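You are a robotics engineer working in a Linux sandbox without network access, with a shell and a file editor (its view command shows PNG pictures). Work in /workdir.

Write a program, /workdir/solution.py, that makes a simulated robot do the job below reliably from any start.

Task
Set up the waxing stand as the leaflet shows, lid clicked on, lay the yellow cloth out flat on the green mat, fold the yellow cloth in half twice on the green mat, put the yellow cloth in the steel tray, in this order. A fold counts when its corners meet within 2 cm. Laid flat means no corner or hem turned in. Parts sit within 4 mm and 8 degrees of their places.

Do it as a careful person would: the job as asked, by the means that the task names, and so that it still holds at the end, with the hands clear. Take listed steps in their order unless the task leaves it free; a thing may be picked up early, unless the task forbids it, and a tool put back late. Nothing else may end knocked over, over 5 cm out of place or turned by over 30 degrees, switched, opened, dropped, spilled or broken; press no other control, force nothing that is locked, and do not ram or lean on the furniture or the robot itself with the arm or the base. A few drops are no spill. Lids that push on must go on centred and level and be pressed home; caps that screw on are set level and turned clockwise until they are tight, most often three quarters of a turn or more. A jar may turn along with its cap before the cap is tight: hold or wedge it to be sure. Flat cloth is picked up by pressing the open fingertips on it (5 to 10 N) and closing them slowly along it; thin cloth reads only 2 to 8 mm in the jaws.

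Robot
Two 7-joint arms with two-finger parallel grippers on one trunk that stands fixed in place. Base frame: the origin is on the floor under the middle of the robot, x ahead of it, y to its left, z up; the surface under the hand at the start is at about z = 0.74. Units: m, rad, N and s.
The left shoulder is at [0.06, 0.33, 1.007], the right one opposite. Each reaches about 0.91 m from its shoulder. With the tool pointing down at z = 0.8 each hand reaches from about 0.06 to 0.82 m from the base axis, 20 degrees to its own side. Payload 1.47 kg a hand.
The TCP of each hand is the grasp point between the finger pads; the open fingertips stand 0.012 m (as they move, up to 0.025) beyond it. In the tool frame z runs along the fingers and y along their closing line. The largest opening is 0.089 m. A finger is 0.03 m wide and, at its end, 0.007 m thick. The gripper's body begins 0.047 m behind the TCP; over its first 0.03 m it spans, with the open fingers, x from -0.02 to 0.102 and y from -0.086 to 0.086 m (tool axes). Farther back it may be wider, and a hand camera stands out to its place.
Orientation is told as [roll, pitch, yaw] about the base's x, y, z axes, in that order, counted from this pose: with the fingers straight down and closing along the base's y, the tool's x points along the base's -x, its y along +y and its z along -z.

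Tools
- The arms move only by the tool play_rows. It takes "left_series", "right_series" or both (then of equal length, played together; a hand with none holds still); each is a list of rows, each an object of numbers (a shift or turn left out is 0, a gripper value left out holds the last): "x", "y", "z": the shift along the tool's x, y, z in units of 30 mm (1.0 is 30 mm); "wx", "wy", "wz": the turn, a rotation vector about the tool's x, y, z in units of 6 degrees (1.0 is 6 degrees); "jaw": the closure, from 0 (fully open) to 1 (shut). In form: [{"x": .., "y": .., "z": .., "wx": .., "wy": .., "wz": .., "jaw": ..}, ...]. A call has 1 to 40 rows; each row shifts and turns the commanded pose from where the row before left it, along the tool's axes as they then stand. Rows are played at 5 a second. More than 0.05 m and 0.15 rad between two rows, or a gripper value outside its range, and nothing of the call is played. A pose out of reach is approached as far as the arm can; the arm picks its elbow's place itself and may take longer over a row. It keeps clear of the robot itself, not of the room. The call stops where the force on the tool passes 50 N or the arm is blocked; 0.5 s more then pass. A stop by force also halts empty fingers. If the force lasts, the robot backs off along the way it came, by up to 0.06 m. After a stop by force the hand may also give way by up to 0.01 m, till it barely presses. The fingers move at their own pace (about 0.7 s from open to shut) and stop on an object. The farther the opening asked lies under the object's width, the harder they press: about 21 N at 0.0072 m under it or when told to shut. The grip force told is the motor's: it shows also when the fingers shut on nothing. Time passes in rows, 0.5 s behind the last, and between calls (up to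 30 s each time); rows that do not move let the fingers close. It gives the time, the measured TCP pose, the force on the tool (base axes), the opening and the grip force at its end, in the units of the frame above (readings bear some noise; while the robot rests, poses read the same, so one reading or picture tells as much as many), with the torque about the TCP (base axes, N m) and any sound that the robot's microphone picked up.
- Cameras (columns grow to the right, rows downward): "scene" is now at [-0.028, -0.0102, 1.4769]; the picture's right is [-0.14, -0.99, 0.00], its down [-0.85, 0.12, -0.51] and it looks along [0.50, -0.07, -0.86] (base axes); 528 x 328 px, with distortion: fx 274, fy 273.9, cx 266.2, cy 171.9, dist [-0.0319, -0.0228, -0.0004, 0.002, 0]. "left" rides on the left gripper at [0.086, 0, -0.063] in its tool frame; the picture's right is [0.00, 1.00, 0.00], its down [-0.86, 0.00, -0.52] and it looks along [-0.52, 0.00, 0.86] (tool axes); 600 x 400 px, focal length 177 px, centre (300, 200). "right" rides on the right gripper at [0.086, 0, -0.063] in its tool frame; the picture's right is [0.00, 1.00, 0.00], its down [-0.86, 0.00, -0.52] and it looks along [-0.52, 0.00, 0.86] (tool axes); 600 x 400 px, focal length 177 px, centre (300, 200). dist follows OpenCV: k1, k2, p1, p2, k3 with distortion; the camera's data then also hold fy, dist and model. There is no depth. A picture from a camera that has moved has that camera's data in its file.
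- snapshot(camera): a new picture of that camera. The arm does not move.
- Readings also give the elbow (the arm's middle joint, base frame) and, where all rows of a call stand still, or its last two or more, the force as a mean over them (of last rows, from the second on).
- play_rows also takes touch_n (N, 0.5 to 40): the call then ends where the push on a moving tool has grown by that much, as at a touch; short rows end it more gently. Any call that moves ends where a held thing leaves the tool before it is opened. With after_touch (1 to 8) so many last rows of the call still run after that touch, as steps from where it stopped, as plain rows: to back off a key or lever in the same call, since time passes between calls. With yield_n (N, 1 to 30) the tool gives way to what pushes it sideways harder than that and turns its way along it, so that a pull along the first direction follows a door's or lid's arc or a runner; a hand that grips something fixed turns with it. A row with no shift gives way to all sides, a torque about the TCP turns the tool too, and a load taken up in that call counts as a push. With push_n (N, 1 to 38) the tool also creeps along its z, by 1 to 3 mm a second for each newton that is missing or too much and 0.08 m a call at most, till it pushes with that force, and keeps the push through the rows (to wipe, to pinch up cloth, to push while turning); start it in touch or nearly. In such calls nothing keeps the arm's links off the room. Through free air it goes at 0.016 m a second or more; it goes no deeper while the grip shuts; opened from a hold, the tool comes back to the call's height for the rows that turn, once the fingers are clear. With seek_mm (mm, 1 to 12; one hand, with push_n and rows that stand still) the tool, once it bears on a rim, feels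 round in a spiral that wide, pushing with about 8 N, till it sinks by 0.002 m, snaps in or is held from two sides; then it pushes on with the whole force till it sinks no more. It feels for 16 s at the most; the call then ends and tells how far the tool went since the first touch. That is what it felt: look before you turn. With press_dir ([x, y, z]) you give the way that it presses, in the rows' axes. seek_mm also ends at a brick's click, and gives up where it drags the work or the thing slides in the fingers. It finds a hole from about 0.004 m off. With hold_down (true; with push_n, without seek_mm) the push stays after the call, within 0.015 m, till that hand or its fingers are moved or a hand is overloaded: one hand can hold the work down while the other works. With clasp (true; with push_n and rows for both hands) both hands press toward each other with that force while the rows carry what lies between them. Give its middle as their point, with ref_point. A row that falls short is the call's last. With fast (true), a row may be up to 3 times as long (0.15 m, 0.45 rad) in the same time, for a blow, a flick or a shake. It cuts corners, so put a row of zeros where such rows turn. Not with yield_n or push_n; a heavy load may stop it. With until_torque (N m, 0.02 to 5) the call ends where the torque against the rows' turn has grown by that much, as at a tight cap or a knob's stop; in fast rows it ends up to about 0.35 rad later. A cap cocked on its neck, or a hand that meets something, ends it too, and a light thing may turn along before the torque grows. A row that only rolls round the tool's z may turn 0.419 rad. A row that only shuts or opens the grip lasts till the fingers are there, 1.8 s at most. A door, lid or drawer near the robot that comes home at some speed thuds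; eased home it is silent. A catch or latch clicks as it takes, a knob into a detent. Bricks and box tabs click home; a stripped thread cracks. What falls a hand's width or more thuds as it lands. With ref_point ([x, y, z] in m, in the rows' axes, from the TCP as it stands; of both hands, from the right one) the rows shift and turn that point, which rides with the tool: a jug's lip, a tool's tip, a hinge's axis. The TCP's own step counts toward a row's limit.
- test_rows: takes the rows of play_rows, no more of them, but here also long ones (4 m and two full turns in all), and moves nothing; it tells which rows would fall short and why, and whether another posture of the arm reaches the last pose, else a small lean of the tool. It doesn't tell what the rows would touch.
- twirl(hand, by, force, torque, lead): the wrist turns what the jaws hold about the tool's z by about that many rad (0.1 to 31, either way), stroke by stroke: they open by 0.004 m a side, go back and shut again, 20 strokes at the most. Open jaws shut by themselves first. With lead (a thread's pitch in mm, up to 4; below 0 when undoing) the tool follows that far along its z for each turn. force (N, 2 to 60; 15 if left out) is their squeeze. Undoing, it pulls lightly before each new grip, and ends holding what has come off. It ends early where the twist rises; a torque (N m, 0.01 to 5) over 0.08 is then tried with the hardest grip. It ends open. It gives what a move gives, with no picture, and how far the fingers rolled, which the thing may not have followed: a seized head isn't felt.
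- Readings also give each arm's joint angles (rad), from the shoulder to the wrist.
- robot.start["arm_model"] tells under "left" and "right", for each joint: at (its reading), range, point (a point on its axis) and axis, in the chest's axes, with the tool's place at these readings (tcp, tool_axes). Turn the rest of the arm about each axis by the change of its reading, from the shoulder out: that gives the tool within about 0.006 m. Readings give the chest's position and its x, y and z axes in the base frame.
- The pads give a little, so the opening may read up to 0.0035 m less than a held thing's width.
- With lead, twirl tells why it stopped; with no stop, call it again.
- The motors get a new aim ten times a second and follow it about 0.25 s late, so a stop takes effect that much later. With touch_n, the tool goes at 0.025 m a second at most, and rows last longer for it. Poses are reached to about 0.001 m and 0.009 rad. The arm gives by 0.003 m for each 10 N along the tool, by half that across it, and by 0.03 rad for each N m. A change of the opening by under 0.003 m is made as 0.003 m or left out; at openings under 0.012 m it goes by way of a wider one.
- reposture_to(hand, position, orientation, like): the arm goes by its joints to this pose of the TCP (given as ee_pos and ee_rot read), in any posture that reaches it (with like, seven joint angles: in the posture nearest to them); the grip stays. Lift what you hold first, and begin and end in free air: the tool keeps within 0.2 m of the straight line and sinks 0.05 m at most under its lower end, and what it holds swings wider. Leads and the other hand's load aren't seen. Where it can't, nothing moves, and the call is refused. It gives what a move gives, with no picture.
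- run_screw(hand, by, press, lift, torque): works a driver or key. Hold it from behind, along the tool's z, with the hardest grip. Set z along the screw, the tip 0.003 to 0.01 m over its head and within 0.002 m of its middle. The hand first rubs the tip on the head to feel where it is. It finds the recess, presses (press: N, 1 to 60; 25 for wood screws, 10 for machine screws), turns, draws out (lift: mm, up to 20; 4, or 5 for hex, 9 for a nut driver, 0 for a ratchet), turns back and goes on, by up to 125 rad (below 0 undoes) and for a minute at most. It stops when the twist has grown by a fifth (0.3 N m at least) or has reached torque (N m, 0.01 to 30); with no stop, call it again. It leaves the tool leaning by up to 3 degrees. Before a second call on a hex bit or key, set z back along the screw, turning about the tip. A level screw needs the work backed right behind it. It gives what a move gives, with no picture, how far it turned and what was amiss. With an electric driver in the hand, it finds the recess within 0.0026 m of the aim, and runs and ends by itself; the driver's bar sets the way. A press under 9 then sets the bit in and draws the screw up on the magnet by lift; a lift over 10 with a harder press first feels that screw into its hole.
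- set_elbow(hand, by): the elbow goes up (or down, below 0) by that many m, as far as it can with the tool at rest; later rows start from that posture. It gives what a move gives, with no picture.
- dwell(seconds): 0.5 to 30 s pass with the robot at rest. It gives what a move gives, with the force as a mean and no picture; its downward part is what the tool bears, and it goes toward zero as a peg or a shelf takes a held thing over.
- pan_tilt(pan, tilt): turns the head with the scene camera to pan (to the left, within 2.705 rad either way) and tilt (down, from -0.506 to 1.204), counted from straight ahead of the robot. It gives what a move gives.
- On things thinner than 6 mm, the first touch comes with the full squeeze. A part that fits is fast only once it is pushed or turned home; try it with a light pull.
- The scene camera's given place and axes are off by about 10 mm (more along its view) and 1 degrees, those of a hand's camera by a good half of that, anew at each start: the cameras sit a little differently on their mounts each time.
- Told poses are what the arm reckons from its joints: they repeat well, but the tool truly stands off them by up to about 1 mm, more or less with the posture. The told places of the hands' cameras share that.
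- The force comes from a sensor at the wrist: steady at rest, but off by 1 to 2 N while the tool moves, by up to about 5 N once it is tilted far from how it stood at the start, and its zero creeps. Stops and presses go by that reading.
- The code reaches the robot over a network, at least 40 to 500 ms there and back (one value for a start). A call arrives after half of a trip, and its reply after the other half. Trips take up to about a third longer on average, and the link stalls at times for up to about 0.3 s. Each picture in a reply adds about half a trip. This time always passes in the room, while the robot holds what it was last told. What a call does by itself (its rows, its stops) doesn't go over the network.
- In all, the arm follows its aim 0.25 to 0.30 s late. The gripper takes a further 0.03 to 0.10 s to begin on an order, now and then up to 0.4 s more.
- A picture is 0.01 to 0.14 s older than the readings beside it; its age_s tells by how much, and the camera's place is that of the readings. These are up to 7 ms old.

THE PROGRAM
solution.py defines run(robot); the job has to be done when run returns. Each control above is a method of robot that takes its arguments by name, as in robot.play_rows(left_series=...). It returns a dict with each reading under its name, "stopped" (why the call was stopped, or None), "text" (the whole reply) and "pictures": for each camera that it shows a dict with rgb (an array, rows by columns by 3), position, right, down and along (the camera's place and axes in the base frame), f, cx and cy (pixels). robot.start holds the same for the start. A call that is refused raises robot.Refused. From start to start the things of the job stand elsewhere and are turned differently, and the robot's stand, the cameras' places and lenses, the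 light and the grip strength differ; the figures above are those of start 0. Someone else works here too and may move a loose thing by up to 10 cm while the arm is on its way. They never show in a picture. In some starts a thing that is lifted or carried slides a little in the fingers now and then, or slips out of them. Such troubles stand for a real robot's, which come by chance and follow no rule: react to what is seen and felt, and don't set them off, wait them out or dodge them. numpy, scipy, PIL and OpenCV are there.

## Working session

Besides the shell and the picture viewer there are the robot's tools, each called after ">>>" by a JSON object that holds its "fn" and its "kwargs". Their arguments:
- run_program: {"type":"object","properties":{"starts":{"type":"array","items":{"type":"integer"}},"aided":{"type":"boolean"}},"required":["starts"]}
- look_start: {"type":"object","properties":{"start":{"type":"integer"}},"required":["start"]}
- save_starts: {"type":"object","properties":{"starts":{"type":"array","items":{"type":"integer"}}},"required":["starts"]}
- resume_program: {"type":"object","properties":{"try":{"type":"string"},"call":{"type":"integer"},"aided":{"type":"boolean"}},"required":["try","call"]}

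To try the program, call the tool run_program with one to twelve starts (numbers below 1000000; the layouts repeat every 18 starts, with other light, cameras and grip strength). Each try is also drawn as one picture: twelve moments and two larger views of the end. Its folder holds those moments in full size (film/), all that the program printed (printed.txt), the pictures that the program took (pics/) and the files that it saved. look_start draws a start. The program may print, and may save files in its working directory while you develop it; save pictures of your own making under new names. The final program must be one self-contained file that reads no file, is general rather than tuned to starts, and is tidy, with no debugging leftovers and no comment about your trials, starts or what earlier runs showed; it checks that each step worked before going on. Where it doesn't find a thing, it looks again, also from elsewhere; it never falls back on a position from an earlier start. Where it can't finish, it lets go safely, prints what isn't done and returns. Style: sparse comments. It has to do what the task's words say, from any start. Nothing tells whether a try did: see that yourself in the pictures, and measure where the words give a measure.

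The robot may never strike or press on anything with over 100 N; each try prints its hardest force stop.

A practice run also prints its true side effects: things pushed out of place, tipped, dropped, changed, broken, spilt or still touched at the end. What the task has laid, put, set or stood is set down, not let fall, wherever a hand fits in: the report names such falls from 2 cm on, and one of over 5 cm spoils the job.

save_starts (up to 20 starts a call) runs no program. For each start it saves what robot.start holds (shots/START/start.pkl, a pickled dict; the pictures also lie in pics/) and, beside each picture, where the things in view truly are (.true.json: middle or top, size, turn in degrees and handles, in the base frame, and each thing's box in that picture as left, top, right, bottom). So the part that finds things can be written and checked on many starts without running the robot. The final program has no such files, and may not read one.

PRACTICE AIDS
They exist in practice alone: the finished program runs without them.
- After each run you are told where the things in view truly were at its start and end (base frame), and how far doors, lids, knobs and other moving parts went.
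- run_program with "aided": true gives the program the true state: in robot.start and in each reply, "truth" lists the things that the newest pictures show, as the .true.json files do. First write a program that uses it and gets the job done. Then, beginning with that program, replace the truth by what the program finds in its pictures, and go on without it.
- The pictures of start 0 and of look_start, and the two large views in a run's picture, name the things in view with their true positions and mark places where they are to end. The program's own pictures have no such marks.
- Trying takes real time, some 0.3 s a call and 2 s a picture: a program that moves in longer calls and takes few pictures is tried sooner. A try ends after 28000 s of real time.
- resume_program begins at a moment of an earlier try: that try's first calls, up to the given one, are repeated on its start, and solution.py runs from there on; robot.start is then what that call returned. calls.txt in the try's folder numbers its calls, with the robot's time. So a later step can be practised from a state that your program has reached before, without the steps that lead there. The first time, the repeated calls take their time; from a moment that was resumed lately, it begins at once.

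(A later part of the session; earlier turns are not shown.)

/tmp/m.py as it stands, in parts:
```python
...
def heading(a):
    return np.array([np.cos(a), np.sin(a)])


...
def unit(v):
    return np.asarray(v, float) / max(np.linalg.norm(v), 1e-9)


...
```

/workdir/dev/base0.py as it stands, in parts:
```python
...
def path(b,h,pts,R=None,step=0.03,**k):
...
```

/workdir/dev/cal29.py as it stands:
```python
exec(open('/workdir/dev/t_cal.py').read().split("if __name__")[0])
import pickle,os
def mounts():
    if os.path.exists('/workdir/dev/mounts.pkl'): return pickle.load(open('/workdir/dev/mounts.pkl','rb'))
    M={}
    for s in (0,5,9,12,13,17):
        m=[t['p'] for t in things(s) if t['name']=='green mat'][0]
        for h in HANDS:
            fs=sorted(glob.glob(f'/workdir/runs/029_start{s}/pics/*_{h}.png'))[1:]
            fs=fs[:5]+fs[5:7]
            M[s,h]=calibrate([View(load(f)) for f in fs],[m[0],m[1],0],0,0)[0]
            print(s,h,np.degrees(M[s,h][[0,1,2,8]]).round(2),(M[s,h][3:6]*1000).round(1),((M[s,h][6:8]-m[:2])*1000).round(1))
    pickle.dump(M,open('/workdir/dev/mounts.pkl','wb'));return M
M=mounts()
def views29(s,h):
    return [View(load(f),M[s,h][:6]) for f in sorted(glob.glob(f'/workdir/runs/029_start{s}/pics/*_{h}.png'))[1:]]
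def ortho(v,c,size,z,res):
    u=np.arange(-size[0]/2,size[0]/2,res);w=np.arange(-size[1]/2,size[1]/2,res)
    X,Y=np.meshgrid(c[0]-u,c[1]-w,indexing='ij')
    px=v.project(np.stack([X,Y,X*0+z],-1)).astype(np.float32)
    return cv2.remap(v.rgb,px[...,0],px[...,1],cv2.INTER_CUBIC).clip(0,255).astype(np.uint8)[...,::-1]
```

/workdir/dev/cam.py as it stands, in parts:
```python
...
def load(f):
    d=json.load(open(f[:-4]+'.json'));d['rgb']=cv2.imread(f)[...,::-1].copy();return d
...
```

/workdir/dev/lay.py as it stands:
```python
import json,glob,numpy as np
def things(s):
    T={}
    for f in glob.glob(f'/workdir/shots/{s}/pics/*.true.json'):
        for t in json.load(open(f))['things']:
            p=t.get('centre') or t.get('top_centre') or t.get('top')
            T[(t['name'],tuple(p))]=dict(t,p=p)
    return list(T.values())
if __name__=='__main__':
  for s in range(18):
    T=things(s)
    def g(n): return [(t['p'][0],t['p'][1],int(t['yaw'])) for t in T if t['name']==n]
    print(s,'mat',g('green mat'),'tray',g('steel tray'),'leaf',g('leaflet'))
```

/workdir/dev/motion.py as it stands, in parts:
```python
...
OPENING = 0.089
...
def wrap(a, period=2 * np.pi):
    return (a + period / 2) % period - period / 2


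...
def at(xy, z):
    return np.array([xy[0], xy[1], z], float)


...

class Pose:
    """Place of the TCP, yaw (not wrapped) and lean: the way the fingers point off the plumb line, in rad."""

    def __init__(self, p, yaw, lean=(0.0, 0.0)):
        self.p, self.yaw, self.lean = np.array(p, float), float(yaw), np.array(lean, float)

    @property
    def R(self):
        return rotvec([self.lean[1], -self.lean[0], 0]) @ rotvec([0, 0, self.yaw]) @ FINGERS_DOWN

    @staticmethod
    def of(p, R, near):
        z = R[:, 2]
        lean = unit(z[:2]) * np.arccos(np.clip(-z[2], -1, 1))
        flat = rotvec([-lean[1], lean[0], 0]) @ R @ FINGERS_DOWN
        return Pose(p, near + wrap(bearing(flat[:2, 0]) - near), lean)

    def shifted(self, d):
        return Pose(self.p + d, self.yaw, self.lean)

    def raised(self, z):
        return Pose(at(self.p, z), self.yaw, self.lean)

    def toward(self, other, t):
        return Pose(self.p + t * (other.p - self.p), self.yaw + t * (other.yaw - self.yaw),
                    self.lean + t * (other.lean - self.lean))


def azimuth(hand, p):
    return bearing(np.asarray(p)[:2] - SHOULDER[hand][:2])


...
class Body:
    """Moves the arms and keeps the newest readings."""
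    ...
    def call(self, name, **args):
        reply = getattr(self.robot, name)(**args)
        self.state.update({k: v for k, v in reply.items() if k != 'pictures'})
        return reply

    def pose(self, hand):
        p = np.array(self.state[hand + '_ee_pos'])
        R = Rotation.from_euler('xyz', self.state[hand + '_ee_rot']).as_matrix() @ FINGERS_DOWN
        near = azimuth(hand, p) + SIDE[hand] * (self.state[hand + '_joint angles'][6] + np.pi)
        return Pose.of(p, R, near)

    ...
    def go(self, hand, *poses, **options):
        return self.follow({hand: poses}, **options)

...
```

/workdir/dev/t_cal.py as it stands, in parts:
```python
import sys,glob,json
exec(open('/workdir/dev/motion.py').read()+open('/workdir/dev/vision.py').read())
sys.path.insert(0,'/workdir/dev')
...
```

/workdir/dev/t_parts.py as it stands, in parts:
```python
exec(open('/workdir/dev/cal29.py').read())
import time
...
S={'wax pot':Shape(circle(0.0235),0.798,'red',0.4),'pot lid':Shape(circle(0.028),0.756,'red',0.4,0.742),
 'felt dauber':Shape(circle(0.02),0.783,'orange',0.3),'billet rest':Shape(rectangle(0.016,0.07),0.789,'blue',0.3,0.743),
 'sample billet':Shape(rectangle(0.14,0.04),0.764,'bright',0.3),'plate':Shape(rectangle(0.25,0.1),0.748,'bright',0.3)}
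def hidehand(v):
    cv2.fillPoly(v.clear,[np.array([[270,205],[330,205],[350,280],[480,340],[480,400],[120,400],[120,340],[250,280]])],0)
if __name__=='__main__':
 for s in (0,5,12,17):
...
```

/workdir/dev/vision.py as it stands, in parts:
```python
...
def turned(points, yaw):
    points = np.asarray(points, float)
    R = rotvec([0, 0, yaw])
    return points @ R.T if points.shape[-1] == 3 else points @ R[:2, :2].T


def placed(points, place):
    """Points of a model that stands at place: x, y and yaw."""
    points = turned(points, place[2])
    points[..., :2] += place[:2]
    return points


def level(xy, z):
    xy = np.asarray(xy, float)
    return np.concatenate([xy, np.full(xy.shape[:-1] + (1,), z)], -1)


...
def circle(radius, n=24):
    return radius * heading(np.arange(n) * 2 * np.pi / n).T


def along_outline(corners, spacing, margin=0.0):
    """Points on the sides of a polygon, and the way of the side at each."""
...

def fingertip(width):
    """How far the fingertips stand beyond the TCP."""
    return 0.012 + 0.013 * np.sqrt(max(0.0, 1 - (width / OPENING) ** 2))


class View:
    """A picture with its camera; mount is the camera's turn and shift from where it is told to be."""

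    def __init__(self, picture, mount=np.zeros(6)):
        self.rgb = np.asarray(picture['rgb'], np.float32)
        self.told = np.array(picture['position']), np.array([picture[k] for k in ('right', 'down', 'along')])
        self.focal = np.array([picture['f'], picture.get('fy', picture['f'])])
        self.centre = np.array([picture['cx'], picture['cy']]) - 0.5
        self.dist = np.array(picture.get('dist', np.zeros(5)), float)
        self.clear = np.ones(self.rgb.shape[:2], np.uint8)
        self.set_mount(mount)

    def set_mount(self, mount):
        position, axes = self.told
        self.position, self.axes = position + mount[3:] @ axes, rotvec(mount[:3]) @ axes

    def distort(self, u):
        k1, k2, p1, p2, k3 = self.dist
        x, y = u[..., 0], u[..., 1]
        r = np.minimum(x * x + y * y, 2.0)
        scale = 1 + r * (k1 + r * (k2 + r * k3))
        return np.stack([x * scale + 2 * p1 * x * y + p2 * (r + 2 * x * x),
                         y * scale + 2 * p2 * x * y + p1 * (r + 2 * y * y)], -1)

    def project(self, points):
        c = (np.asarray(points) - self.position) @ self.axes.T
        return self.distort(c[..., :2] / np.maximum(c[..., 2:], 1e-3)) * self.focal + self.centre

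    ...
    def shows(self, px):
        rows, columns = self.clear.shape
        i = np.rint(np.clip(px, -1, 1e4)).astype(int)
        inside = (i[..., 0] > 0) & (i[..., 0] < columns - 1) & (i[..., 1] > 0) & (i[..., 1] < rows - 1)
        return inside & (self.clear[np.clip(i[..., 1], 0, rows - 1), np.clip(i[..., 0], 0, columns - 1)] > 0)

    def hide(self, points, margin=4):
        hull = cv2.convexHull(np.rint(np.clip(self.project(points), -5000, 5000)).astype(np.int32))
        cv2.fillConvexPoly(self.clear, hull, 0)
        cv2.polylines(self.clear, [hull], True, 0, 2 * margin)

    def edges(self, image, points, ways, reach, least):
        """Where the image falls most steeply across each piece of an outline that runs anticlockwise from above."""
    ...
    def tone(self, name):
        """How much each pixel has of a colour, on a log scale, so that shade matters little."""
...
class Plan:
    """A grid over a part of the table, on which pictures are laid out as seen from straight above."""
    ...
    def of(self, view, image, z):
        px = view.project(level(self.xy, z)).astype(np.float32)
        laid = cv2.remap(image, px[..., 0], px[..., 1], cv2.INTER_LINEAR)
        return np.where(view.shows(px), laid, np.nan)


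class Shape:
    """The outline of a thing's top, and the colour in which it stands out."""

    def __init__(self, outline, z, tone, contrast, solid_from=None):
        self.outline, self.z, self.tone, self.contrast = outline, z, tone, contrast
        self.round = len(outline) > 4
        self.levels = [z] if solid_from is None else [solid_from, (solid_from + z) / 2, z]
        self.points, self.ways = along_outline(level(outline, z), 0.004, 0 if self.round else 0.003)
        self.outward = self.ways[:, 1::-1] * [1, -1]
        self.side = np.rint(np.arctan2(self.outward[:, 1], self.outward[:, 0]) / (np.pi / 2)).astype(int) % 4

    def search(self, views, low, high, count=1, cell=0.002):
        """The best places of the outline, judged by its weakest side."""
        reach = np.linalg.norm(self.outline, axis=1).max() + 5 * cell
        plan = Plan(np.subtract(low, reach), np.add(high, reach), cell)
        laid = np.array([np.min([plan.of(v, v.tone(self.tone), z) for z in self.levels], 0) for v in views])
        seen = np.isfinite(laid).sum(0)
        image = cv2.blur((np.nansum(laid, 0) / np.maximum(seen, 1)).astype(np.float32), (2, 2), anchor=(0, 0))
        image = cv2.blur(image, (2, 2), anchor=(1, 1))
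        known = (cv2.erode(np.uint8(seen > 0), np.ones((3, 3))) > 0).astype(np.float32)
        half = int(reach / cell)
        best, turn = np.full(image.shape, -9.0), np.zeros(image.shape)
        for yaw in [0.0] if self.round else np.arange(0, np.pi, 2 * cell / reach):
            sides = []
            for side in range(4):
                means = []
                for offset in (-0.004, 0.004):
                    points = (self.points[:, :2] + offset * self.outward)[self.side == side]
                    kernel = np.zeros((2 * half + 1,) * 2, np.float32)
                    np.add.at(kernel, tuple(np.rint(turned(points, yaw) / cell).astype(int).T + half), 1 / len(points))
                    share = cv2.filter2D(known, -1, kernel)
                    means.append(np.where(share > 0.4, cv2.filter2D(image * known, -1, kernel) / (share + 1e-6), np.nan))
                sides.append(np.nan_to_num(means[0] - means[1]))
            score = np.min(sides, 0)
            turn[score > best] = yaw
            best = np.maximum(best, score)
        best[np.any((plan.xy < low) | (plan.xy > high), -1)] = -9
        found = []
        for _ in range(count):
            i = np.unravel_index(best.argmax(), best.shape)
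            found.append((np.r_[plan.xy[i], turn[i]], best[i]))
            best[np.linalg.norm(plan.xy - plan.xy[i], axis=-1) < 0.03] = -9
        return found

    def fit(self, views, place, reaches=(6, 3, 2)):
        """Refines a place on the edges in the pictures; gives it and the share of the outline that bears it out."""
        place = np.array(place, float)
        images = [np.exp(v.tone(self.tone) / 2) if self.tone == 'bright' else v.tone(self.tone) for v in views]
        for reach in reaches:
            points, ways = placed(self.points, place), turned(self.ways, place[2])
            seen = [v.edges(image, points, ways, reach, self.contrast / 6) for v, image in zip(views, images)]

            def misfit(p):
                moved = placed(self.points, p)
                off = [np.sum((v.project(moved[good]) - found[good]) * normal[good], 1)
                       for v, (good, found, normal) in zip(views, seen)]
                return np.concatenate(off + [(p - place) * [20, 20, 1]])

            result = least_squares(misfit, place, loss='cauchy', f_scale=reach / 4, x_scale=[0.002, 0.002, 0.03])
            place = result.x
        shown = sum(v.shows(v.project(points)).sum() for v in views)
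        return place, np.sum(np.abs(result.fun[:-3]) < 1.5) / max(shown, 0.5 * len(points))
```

```bash
cd /workdir; python3 - <<'E'
exec(open('/workdir/dev/t_parts.py').read().split("if __name__")[0])
ims=[]
for s in (0,12,17):
    V=views29(s,'left');T=things(s);m=M[s,'left'][6:8]
    for v in V: hidehand(v)
    t=[t for t in T if t['name']=='felt dauber'][0]
    good=[v for v in V[5:12] if v.shows(v.project(t['p']))]
    for z in (0.776,0.779,0.782,0.785,0.788):
      print(s,z,[ (lambda r:'%.2f'%r[1])(Shape(circle(R),z,'orange',0.3).fit(good,[*t['p'][:2],0],(4,2,1.6))) for R in (0.019,0.02,0.021)],(Shape(circle(0.02),z,'orange',0.3).fit(good,[*t['p'][:2],0])[0][:2]-t['p'][:2])*1000)
    F=S['felt dauber'].search(V[5:7],m+[-0.2,-0.1],m+[0.33,0.7],4)
    im=ortho(V[5],m+[0.06,0.3],(0.55,0.8),0.783,0.002).copy()
    for p,sc in F:
        c=(int((m[1]+0.3+0.4-p[1])/0.002),int((m[0]+0.06+0.275-p[0])/0.002));cv2.circle(im,c,12,(0,255,255),1);cv2.putText(im,'%.2f'%sc,c,0,0.4,(0,255,0))
    ims.append(im)
cv2.imwrite('/workdir/v/a.png',cv2.resize(np.hstack(ims),None,fx=1.3,fy=1.3))
# oblique side views of dauber and rest with height marks
out=[]
for s,n in ((0,'felt dauber'),(12,'felt dauber'),(0,'billet rest')):
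  T=things(s);t=[t for t in T if t['name']==n][0];c=np.array(t['p'])
  cand=[(np.linalg.norm(c-v.position)/ (np.linalg.norm((c-v.position)[:2])/np.linalg.norm(c-v.position))**2,v) for v in views29(s,'left') if 20<v.project(c)[0]<580 and 30<v.project(c)[1]<300 and (v.project(c)[1]<200 or abs(v.project(c)[0]-300)>110)]
  for _,v in sorted(cand,key=lambda a:a[0])[:1]:
    d=unit((c-v.position)[:2]);r=np.array([d[1],-d[0]])
    if 'rest' in n: r=heading(np.radians(t['yaw']+90))
    u=np.arange(-0.05,0.05,0.0002);z=np.arange(0.83,0.73,-0.0002)
    P=level(c[:2]+u[None,:,None]*r+0*z[:,None,None],0);P[...,2]=z[:,None]
    px=v.project(P).astype(np.float32);im=cv2.remap(v.rgb,px[...,0],px[...,1],cv2.INTER_CUBIC).clip(0,255).astype(np.uint8)[...,::-1].copy()
    for k in range(10): cv2.line(im,(0,k*50),(15,k*50),(0,255,255));cv2.putText(im,'%d'%(830-10*k),(18,k*50+4),0,0.35,(0,255,255));cv2.line(im,(k*50,485),(k*50,500),(0,255,255))
    out.append(im)
a=cv2.imread('/workdir/v/a.png');b=np.hstack(out);b=np.pad(b,((0,0),(0,a.shape[1]-b.shape[1]),(0,0)));cv2.imwrite('/workdir/v/a.png',np.vstack([a,b]))
E
```

```text
0 0.776 ['0.47', '0.56', '0.65'] [0.8 0.1]
0 0.779 ['0.53', '0.57', '0.73'] [-0.5 -1. ]
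0 0.782 ['0.51', '0.61', '0.66'] [ 0.3 -2.6]
0 0.785 ['0.50', '0.54', '0.67'] [ 0.4 -3.4]
0 0.788 ['0.52', '0.56', '0.59'] [-0.5 -3.2]
12 0.776 ['0.51', '0.57', '0.58'] [0.7 0.3]
12 0.779 ['0.57', '0.61', '0.65'] [-0.5 -0.8]
12 0.782 ['0.53', '0.62', '0.72'] [-3.2 -1.5]
12 0.785 ['0.47', '0.60', '0.75'] [-3.3  1.2]
12 0.788 ['0.46', '0.54', '0.71'] [-4.4 -1.1]
17 0.776 ['0.49', '0.53', '0.64'] [-0.1  2.5]
17 0.779 ['0.59', '0.64', '0.66'] [-1.3  0.2]
17 0.782 ['0.54', '0.63', '0.64'] [-2.4 -1.7]
17 0.785 ['0.52', '0.58', '0.64'] [-2.4 -3.5]
17 0.788 ['0.39', '0.50', '0.62'] [-3.4 -4.2]
```

View /workdir/v/a.png

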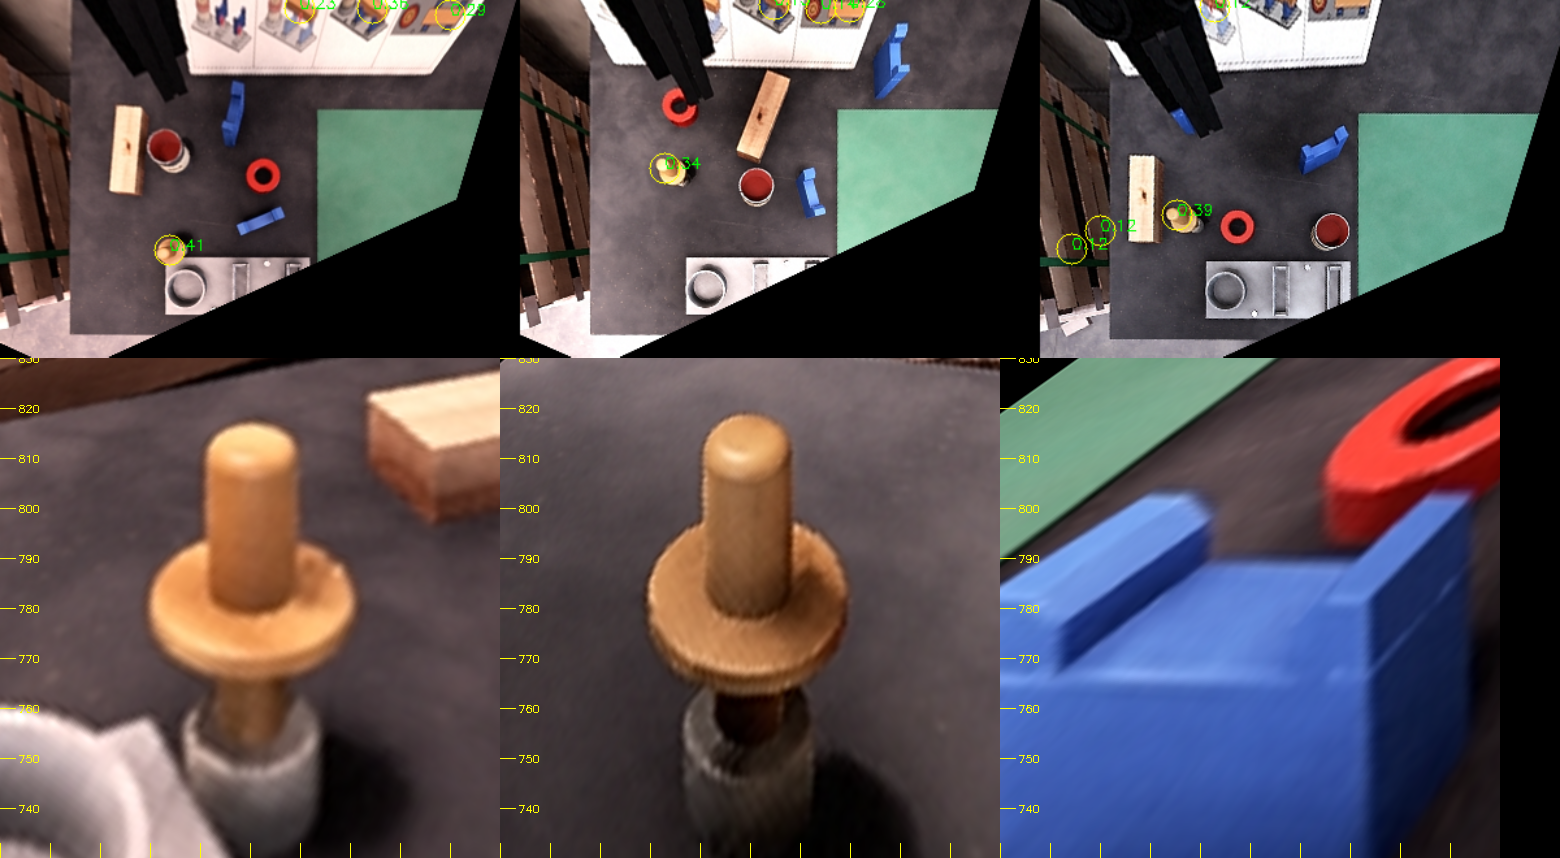

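```bash
cd /workdir; cat dev/motion.py > solution.py; cat >> solution.py <<'E'
def run(robot):
    b=Body(robot);h='left'
    def show(tag):
        e=np.array(b.state[h+'_elbow']);print(tag,'t%.1f'%b.state['clock'],'elbow',e.round(2),'q',np.round(b.state[h+'_joint angles'],2),'yaw %d'%np.degrees(b.aim[h].yaw),b.state['stopped'])
    show('start')
    b.go('right',Pose([0.33,-0.55,1.03],-2.4))
    for p,yaw in (([0.43,0.18,1.0],1.5),([0.43,0.18,1.0],3.1),([0.43,0.18,1.0],4.6),([0.42,-0.1,0.95],3.1),([0.42,-0.1,0.95],0.2),([0.3,0.3,0.95],3.1),([0.3,0.3,0.85],1.5),([0.45,0.45,0.95],4.7)):
        b.go(h,Pose(p,yaw));show('go %s'%p)
        p0=np.array(b.state[h+'_ee_pos'])
        o=b.call('set_elbow',hand=h,by=0.3);show('   up %s'%((np.array(b.state[h+'_ee_pos'])-p0)*1000).round(1))
    print(o['text'][-300:])
    for p,yaw in (([0.42,-0.1,0.95],3.1),([0.3,0.3,0.95],0.5)):
        P=Pose(p,yaw);az=azimuth(h,p)
        o=b.call('reposture_to',hand=h,position=list(map(float,p)),orientation=[0,0,float(wrap(yaw))],like=[-az,-0.27,0,2.19,0,1.22,yaw-az-np.pi]);b.aim[h]=b.pose(h);show('rep')
    print(o['text'][-300:])
E
```

```text
(no output)
```

>>> {"fn": "run_program", "kwargs": {"starts": [0], "aided": true}}

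```text
start 0: the program ran to its end; ended at 52 s after 19 calls; force stops 0; side effects: none; picture: runs/030_start0/film.png
truly, at the start (base frame, m): wax pot middle [0.537, 0.386, 0.769], turned -16.0 degrees; felt dauber middle [0.383, 0.382, 0.777], turned -5.0 degrees; billet rest middle [0.43, 0.245, 0.767], turned 23.0 degrees; billet rest middle [0.6, 0.287, 0.767], turned -104.0 degrees; sample billet middle [0.55, 0.465, 0.752], turned 175.0 degrees; pot lid middle [0.51, 0.237, 0.748], turned -161.0 degrees; yellow cloth middle [0.429, -0.445, 0.763], its own corners [[0.423, -0.402, 0.745], [0.339, -0.497, 0.774], [0.42, -0.467, 0.774], [0.565, -0.412, 0.741]], 28% lying open; green mat top [0.435, -0.055, 0.743], turned -90.0 degrees; wax tray top [0.403, -0.431, 0.744], turned -117.0 degrees; steel tray middle [0.403, -0.431, 0.752], turned -117.0 degrees; leaflet middle [0.789, 0.153, 0.873], turned -90.0 degrees
truly, at the end (base frame, m): wax pot middle [0.537, 0.386, 0.769], turned -16.0 degrees; felt dauber middle [0.383, 0.382, 0.777], turned -5.0 degrees; billet rest middle [0.43, 0.245, 0.767], turned 23.0 degrees; billet rest middle [0.6, 0.287, 0.767], turned -104.0 degrees; sample billet middle [0.55, 0.465, 0.752], turned 175.0 degrees; pot lid middle [0.51, 0.237, 0.748], turned -161.0 degrees; yellow cloth middle [0.429, -0.445, 0.763], its own corners [[0.423, -0.402, 0.745], [0.339, -0.497, 0.774], [0.42, -0.467, 0.774], [0.565, -0.412, 0.741]], 28% lying open; green mat top [0.435, -0.055, 0.743], turned -90.0 degrees; wax tray top [0.403, -0.431, 0.744], turned -117.0 degrees; steel tray middle [0.403, -0.431, 0.752], turned -117.0 degrees
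0.35 1.3 ] q [ 0.49 -0.26 -0.1   2.21 -0.03  1.19 -1.24] yaw 85 None
   up [0. 0. 0.] t8.3 elbow [0.04 0.35 1.3 ] q [ 0.49 -0.26 -0.1   2.21 -0.03  1.19 -1.23] yaw 85 None
go [0.43, 0.18, 1.0] t11.3 elbow [0.04 0.33 1.3 ] q [ 0.3  -0.26  0.08  2.21  0.02  1.18  0.32] yaw 177 None
   up [ 0.  -0.1  0. ] t12.3 elbow [0.04 0.33 1.3 ] q [ 0.3  -0.26  0.08  2.21  0.02  1.18  0.32] yaw 177 None
go [0.43, 0.18, 1.0] t15.3 elbow [0.03 0.32 1.3 ] q [ 0.12 -0.26  0.24  2.22  0.07  1.18  1.78] yaw 263 None
   up [0.  0.  0.1] t16.3 elbow [0.03 0.32 1.3 ] q [ 0.12 -0.26  0.24  2.22  0.07  1.18  1.78] yaw 263 None
go [0.42, -0.1, 0.95] t19.4 elbow [0.18 0.24 1.26] q [ 0.44  0.36  0.5   1.68 -0.18  1.15  0.96] yaw 177 None
   up [0.1 1.2 0.6] t20.4 elbow [0.18 0.24 1.27] q [ 0.44  0.35  0.5   1.68 -0.18  1.15  0.95] yaw 177 None
go [0.42, -0.1, 0.95] t25.5 elbow [0.22 0.27 1.25] q [ 0.11  0.47  0.93  1.67 -0.4   1.2  -1.8 ] yaw 11 None
   up [-0.7 -0.3 -0.2] t27.0 elbow [0.16 0.23 1.27] q [ 0.74  0.32  0.16  1.69 -0.05  1.14 -2.03] yaw 11 None
go [0.3, 0.3, 0.95] t32.1 elbow [-0.12  0.35  1.24] q [ 0.13 -0.84 -0.01  2.76  0.    1.22  0.08] yaw 177 None
   up [ 0.2 -0.4  0.1] t33.1 elbow [-0.12  0.35  1.24] q [ 0.13 -0.84 -0.    2.76  0.    1.22  0.08] yaw 177 None
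go [0.3, 0.3, 0.85] t36.2 elbow [-0.07  0.42  1.26] q [ 0.46 -0.7  -0.4   2.96 -0.33  0.87 -1.28] yaw 85 None
   up [0.  0.1 0.1] t37.3 elbow [-0.07  0.39  1.27] q [ 0.33 -0.68 -0.25  2.97 -0.21  0.85 -1.37] yaw 85 None
go [0.45, 0.45, 0.95] t42.7 elbow [0.06 0.33 1.3 ] q [-0.34 -0.18  0.04  2.29  0.01  1.04  1.25] yaw 269 None
   up [-0.3  0.   0.2] t43.7 elbow [0.06 0.33 1.3 ] q [-0.34 -0.19  0.03  2.29  0.01  1.04  1.25] yaw 269 None
4, 0.0]
right_gripper_width: 0.0888
right_finger_force: 0.0
right_joint angles: [0.511, -0.799, -0.86, 2.244, -0.576, 1.501, -0.866]
right_elbow: [-0.083, -0.4559, 1.236]
chest position: [0.0, 0.0, 1.007]
chest axes: [[1.0, 0.0, 0.0], [0.0, 1.0, 0.0], [0.0, 0.0, 1.0]]
head pan, tilt: [-0.136, 1.042]
rep t46.7 elbow [0.15 0.22 1.27] q [ 0.86  0.31  0.02  1.69 -0.    1.13  0.83] yaw 177 None
rep t52.0 elbow [-0.12  0.38  1.24] q [ 0.26 -0.84 -0.12  2.76 -0.09  1.22 -2.42] yaw 28 None
4, 0.0]
right_gripper_width: 0.0888
right_finger_force: 0.0
right_joint angles: [0.51, -0.801, -0.859, 2.246, -0.578, 1.503, -0.866]
right_elbow: [-0.083, -0.4559, 1.236]
chest position: [0.0, 0.0, 1.007]
chest axes: [[1.0, 0.0, 0.0], [0.0, 1.0, 0.0], [0.0, 0.0, 1.0]]
head pan, tilt: [-0.136, 1.042]
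```

```bash
cd /workdir; python3 - <<'E'
s=open('dev/vision.py').read()
i=s.index('class Shape:')
s=s[:i]+'''class Shape:
    """The outline of a thing's top, and the colour in which it stands out."""

    def __init__(self, outline, z, tone, least, solid_from=None, cell=0.002, sides=range(4), yaws=None):
        self.outline, self.z, self.tone, self.least, self.cell, self.sides = outline, z, tone, least, cell, sides
        self.radius = np.linalg.norm(outline, axis=1).max()
        self.round = len(outline) > 4
        self.yaws = [0.0] if self.round else np.arange(*(yaws or (0, np.pi)), 2 * cell / self.radius)
        self.levels = [z] if solid_from is None else [solid_from, (solid_from + z) / 2, z]
        self.points, self.ways = along_outline(level(outline, z), 0.004, 0 if self.round else 0.003)
        self.outward = self.ways[:, 1::-1] * [1, -1]
        self.side = np.rint(np.arctan2(self.outward[:, 1], self.outward[:, 0]) / (np.pi / 2)).astype(int) % 4

    def search(self, views, low, high, count=1):
        """The best places of the outline, judged by the contrast at its weakest side."""
        cell, half = self.cell, int(self.radius / self.cell) + 4
        plan = Plan(np.subtract(low, half * cell), np.add(high, half * cell), cell)
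        laid = np.array([np.min([plan.of(v, v.tone(self.tone), z) for z in self.levels], 0) for v in views])
        seen = np.isfinite(laid).sum(0)
        if not seen.any():
            return []
        nearest = ndimage.distance_transform_edt(seen == 0, return_distances=False, return_indices=True)
        image = (np.nansum(laid, 0) / np.maximum(seen, 1))[tuple(nearest)].astype(np.float32)
        image = cv2.GaussianBlur(image, (0, 0), 0.7)
        best, turn = np.full(image.shape, -9.0), np.zeros(image.shape)
        for yaw in self.yaws:
            scores = []
            for side in self.sides:
                kernel = np.zeros((2 * half + 1,) * 2, np.float32)
                for sign in (1, -1):
                    points = (self.points[:, :2] - sign * 1.8 * cell * self.outward)[self.side == side]
                    cells = np.rint(turned(points, yaw) / cell).astype(int) + half
                    np.add.at(kernel, tuple(cells.T), sign / len(points))
                scores.append(cv2.filter2D(image, -1, kernel))
            score = 0.8 * np.min(scores, 0) + 0.2 * np.mean(scores, 0)
            turn[score > best] = yaw
            best = np.maximum(best, score)
        best[np.any((plan.xy < low) | (plan.xy > high), -1)] = -9
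        found = []
        while len(found) < count and best.max() > self.least:
            i = np.unravel_index(best.argmax(), best.shape)
            found.append(np.r_[plan.xy[i], turn[i]])
            self.last = best[i]
            best[np.linalg.norm(plan.xy - plan.xy[i], axis=-1) < 0.035] = -9
        return found

    def sightings(self, view, place, reach):
        """Edge points for the sides that face away from the camera: only they are true outlines."""
        points = placed(self.points, place)
        image = view.tone(self.tone)
        image = np.exp((image - 5) / 2) * 2 if self.tone == 'bright' else image
        good, found, normal = view.edges(image, points, turned(self.ways, place[2]), reach, self.least / 6)
        away = np.sum(turned(self.outward, place[2]) * (view.position - points)[:, :2], 1) < 0.004
        away &= view.shows(view.project(points))
        good &= away
        return self.points[good], found[good], normal[good], away.sum()

    @staticmethod
    def misfit(views, sightings, place):
        return np.concatenate([np.sum((v.project(placed(points, place)) - found) * normal, 1)
                               for v, (points, found, normal, _) in zip(views, sightings)])

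    def fit(self, views, place, reaches=(7, 3, 2)):
        """Refines a place on the edges in the pictures; gives it and the share of the outline that bears it out."""
        for reach in reaches:
            seen, start = [self.sightings(v, place, reach) for v in views], np.array(place, float)
            result = least_squares(lambda p: np.r_[self.misfit(views, seen, p), (p - start) * [50, 50, 2]], start,
                                   loss='cauchy', f_scale=reach / 4, x_scale=[0.002, 0.002, 0.03])
            place = result.x
        shown = max(sum(s[3] for s in seen), 0.25 * len(self.points))
        return place, np.sum(np.abs(result.fun[:-3]) < 1.5) / shown
'''
s=s.replace('''def fingertip(width):
    """How far the fingertips stand beyond the TCP."""
    return 0.012 + 0.013 * np.sqrt(max(0.0, 1 - (width / OPENING) ** 2))


''','')
open('dev/vision.py','w').write(s)
s=open('dev/motion.py').read()
s=s.replace('''class Pose:''','''def fingertip(width):
    """How far the fingertips stand beyond the TCP."""
    return 0.012 + 0.013 * np.sqrt(max(0.0, 1 - (width / OPENING) ** 2))


def hand_boxes(width):
    """The gripper as boxes in the tool frame, each by two opposite corners; the first six are in its camera's view."""
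    pad, tip = width / 2, fingertip(width)
    half = np.array([[(-0.015, pad, tip - 0.04), (0.015, pad + 0.008, tip)],
                     [(-0.016, pad, tip - 0.065), (0.016, pad + 0.021, tip - 0.038)],
                     [(-0.02, pad * 0.8, -0.06), (0.02, 0.052 + 0.4 * width, tip - 0.056)]])
    rest = [[(-0.04, -0.056, -0.3), (0.04, 0.056, -0.045)], [(0.03, -0.025, -0.1), (0.115, 0.025, -0.052)],
            [(-0.06, -0.03, -0.12), (0, 0.03, -0.075)]]
    return np.sort(np.concatenate([half, half * [1, -1, 1], rest]), axis=1)


def box_corners(box):
    return np.array(np.meshgrid(*box.T)).reshape(3, -1).T


def clearance(pose, width, points):
    """The least distance of the gripper from a cloud of points."""
    local = ((points - pose.p) @ pose.R)[:, None]
    boxes = hand_boxes(width)
    outside = np.maximum(boxes[:, 0] - local, local - boxes[:, 1])
    return float(np.min(np.linalg.norm(np.maximum(outside, 0), axis=-1) + np.minimum(outside.max(-1), 0)))


class Pose:''')
open('dev/motion.py','w').write(s)
E
python3 - <<'E'
exec(open('/workdir/dev/cal29.py').read())
ims=[]
for s,i,w in ((0,7,0),(9,2,0),(0,13,0.089),(17,14,0.089)):
    v=views29(s,'left')[i]
    pos,ax=v.told
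    # tool frame from nominal: approximate via vertical tool
    d=json.load(open(sorted(glob.glob(f'/workdir/runs/029_start{s}/pics/*_left.json'))[i+1]))
    L=[l for l in open(f'/workdir/runs/029_start{s}/log.txt') if l.startswith('left')][i]
    p=np.array(L[L.index('[')+1:L.index(']')].split(),float);yaw=np.radians(float(L[L.index(']')+1:].split()[0]))
    P=Pose(p,yaw)
    im=v.rgb.astype(np.uint8)[...,::-1].copy()
    B=hand_boxes(w)
    for bx in B[:6]: v.hide(box_corners(bx)@P.R.T+P.p,3)
    v.hide(box_corners(np.array([(-0.03,-0.056,-0.056),(0.032,0.056,-0.045)]))@P.R.T+P.p,3)
    c,_=cv2.findContours(1-v.clear,cv2.RETR_LIST,cv2.CHAIN_APPROX_NONE);cv2.drawContours(im,c,-1,(0,255,255),1)
    ims.append(im)
cv2.imwrite('/workdir/v/a.png',np.vstack([np.hstack(ims[:2]),np.hstack(ims[2:])]))
E
```

```text
(no output)
```

View /workdir/v/a.png

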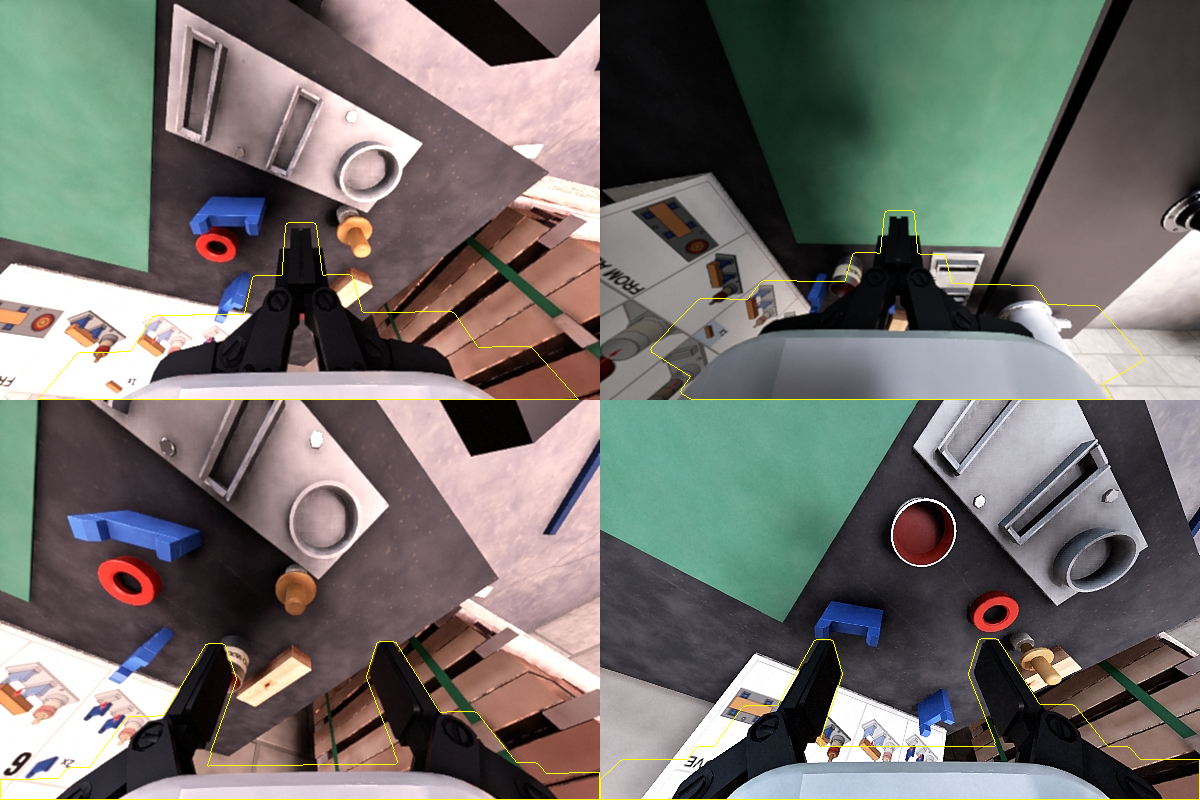

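```bash
cd /workdir; python3 - <<'E'
import sys;sys.path.insert(0,'dev')
from lay import *
for s in range(18):
    T=things(s);m=[t['p'] for t in T if t['name']=='green mat'][0];L=[t for t in T if t['name']=='leaflet']
    o=[]
    for n in ('wax pot','pot lid','felt dauber','billet rest','sample billet'):
        for t in T:
            if t['name']==n:
                p=np.array(t['p']);d=p[:2]-[0.06,0.33]
                o.append('%s %.2f'%(n.split()[-1][:3],np.linalg.norm(d))+('/%d'%((t['yaw']-np.degrees(np.arctan2(d[1],d[0]))+90)%180-90) if 'billet' in n else ''))
    print(s,m[:2],'ring %.2f slot %.2f'%(np.hypot(m[0]-0.175,m[1]+0.09),np.hypot(m[0]-0.175,m[1]-0.09)),' '.join(o))
E
```

```text
0 [0.435, -0.055] ring 0.26 slot 0.30 pot 0.48 lid 0.46 dau 0.33 res 0.38/35 res 0.54/80 bil 0.51/-20
1 [0.585, 0.045] ring 0.43 slot 0.41 pot 0.55 lid 0.59 dau 0.73 res 0.61/0 res 0.49/18 bil 0.72/-38
2 [0.535, 0.045] ring 0.38 slot 0.36 pot 0.64 lid 0.67 dau 0.47 res 0.55/-25 res 0.50/-63 bil 0.58/82
3 [0.485, 0.095] ring 0.36 slot 0.31 pot 0.61 lid 0.59 dau 0.43 res 0.49/56 res 0.52/-4 bil 0.64/57
4 [0.435, -0.055] ring 0.26 slot 0.30 pot 0.50 lid 0.38 dau 0.37 res 0.56/-61 res 0.37/-68 bil 0.51/-4
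5 [0.535, 0.045] ring 0.38 slot 0.36 pot 0.64 lid 0.51 dau 0.50 res 0.43/-13 res 0.62/-87 bil 0.62/-52
6 [0.435, -0.055] ring 0.26 slot 0.30 pot 0.46 lid 0.35 dau 0.38 res 0.50/-58 res 0.57/59 bil 0.46/5
7 [0.535, 0.045] ring 0.38 slot 0.36 pot 0.49 lid 0.55 dau 0.66 res 0.65/17 res 0.57/-41 bil 0.66/-80
8 [0.485, -0.005] ring 0.32 slot 0.32 pot 0.42 lid 0.45 dau 0.41 res 0.55/38 res 0.42/77 bil 0.54/-73
9 [0.385, -0.105] ring 0.21 slot 0.29 pot 0.46 lid 0.36 dau 0.24 res 0.38/-40 res 0.51/0 bil 0.34/67
10 [0.535, -0.005] ring 0.37 slot 0.37 pot 0.63 lid 0.53 dau 0.50 res 0.47/71 res 0.60/75 bil 0.60/10
11 [0.585, -0.055] ring 0.41 slot 0.43 pot 0.57 lid 0.67 dau 0.56 res 0.58/-26 res 0.65/-45 bil 0.70/-44
12 [0.535, -0.055] ring 0.36 slot 0.39 pot 0.52 lid 0.67 dau 0.55 res 0.53/-60 res 0.77/-68 bil 0.65/-15
13 [0.385, -0.205] ring 0.24 slot 0.36 pot 0.42 lid 0.37 dau 0.31 res 0.46/41 res 0.54/-55 bil 0.40/-20
14 [0.585, -0.055] ring 0.41 slot 0.43 pot 0.68 lid 0.70 dau 0.56 res 0.58/24 res 0.63/-11 bil 0.63/-32
15 [0.635, -0.005] ring 0.47 slot 0.47 pot 0.56 lid 0.66 dau 0.75 res 0.70/34 res 0.57/-72 bil 0.58/-37
16 [0.585, -0.055] ring 0.41 slot 0.43 pot 0.66 lid 0.55 dau 0.70 res 0.55/-38 res 0.67/-10 bil 0.58/89
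17 [0.685, -0.055] ring 0.51 slot 0.53 pot 0.62 lid 0.62 dau 0.63 res 0.75/37 res 0.83/84 bil 0.68/-15
```

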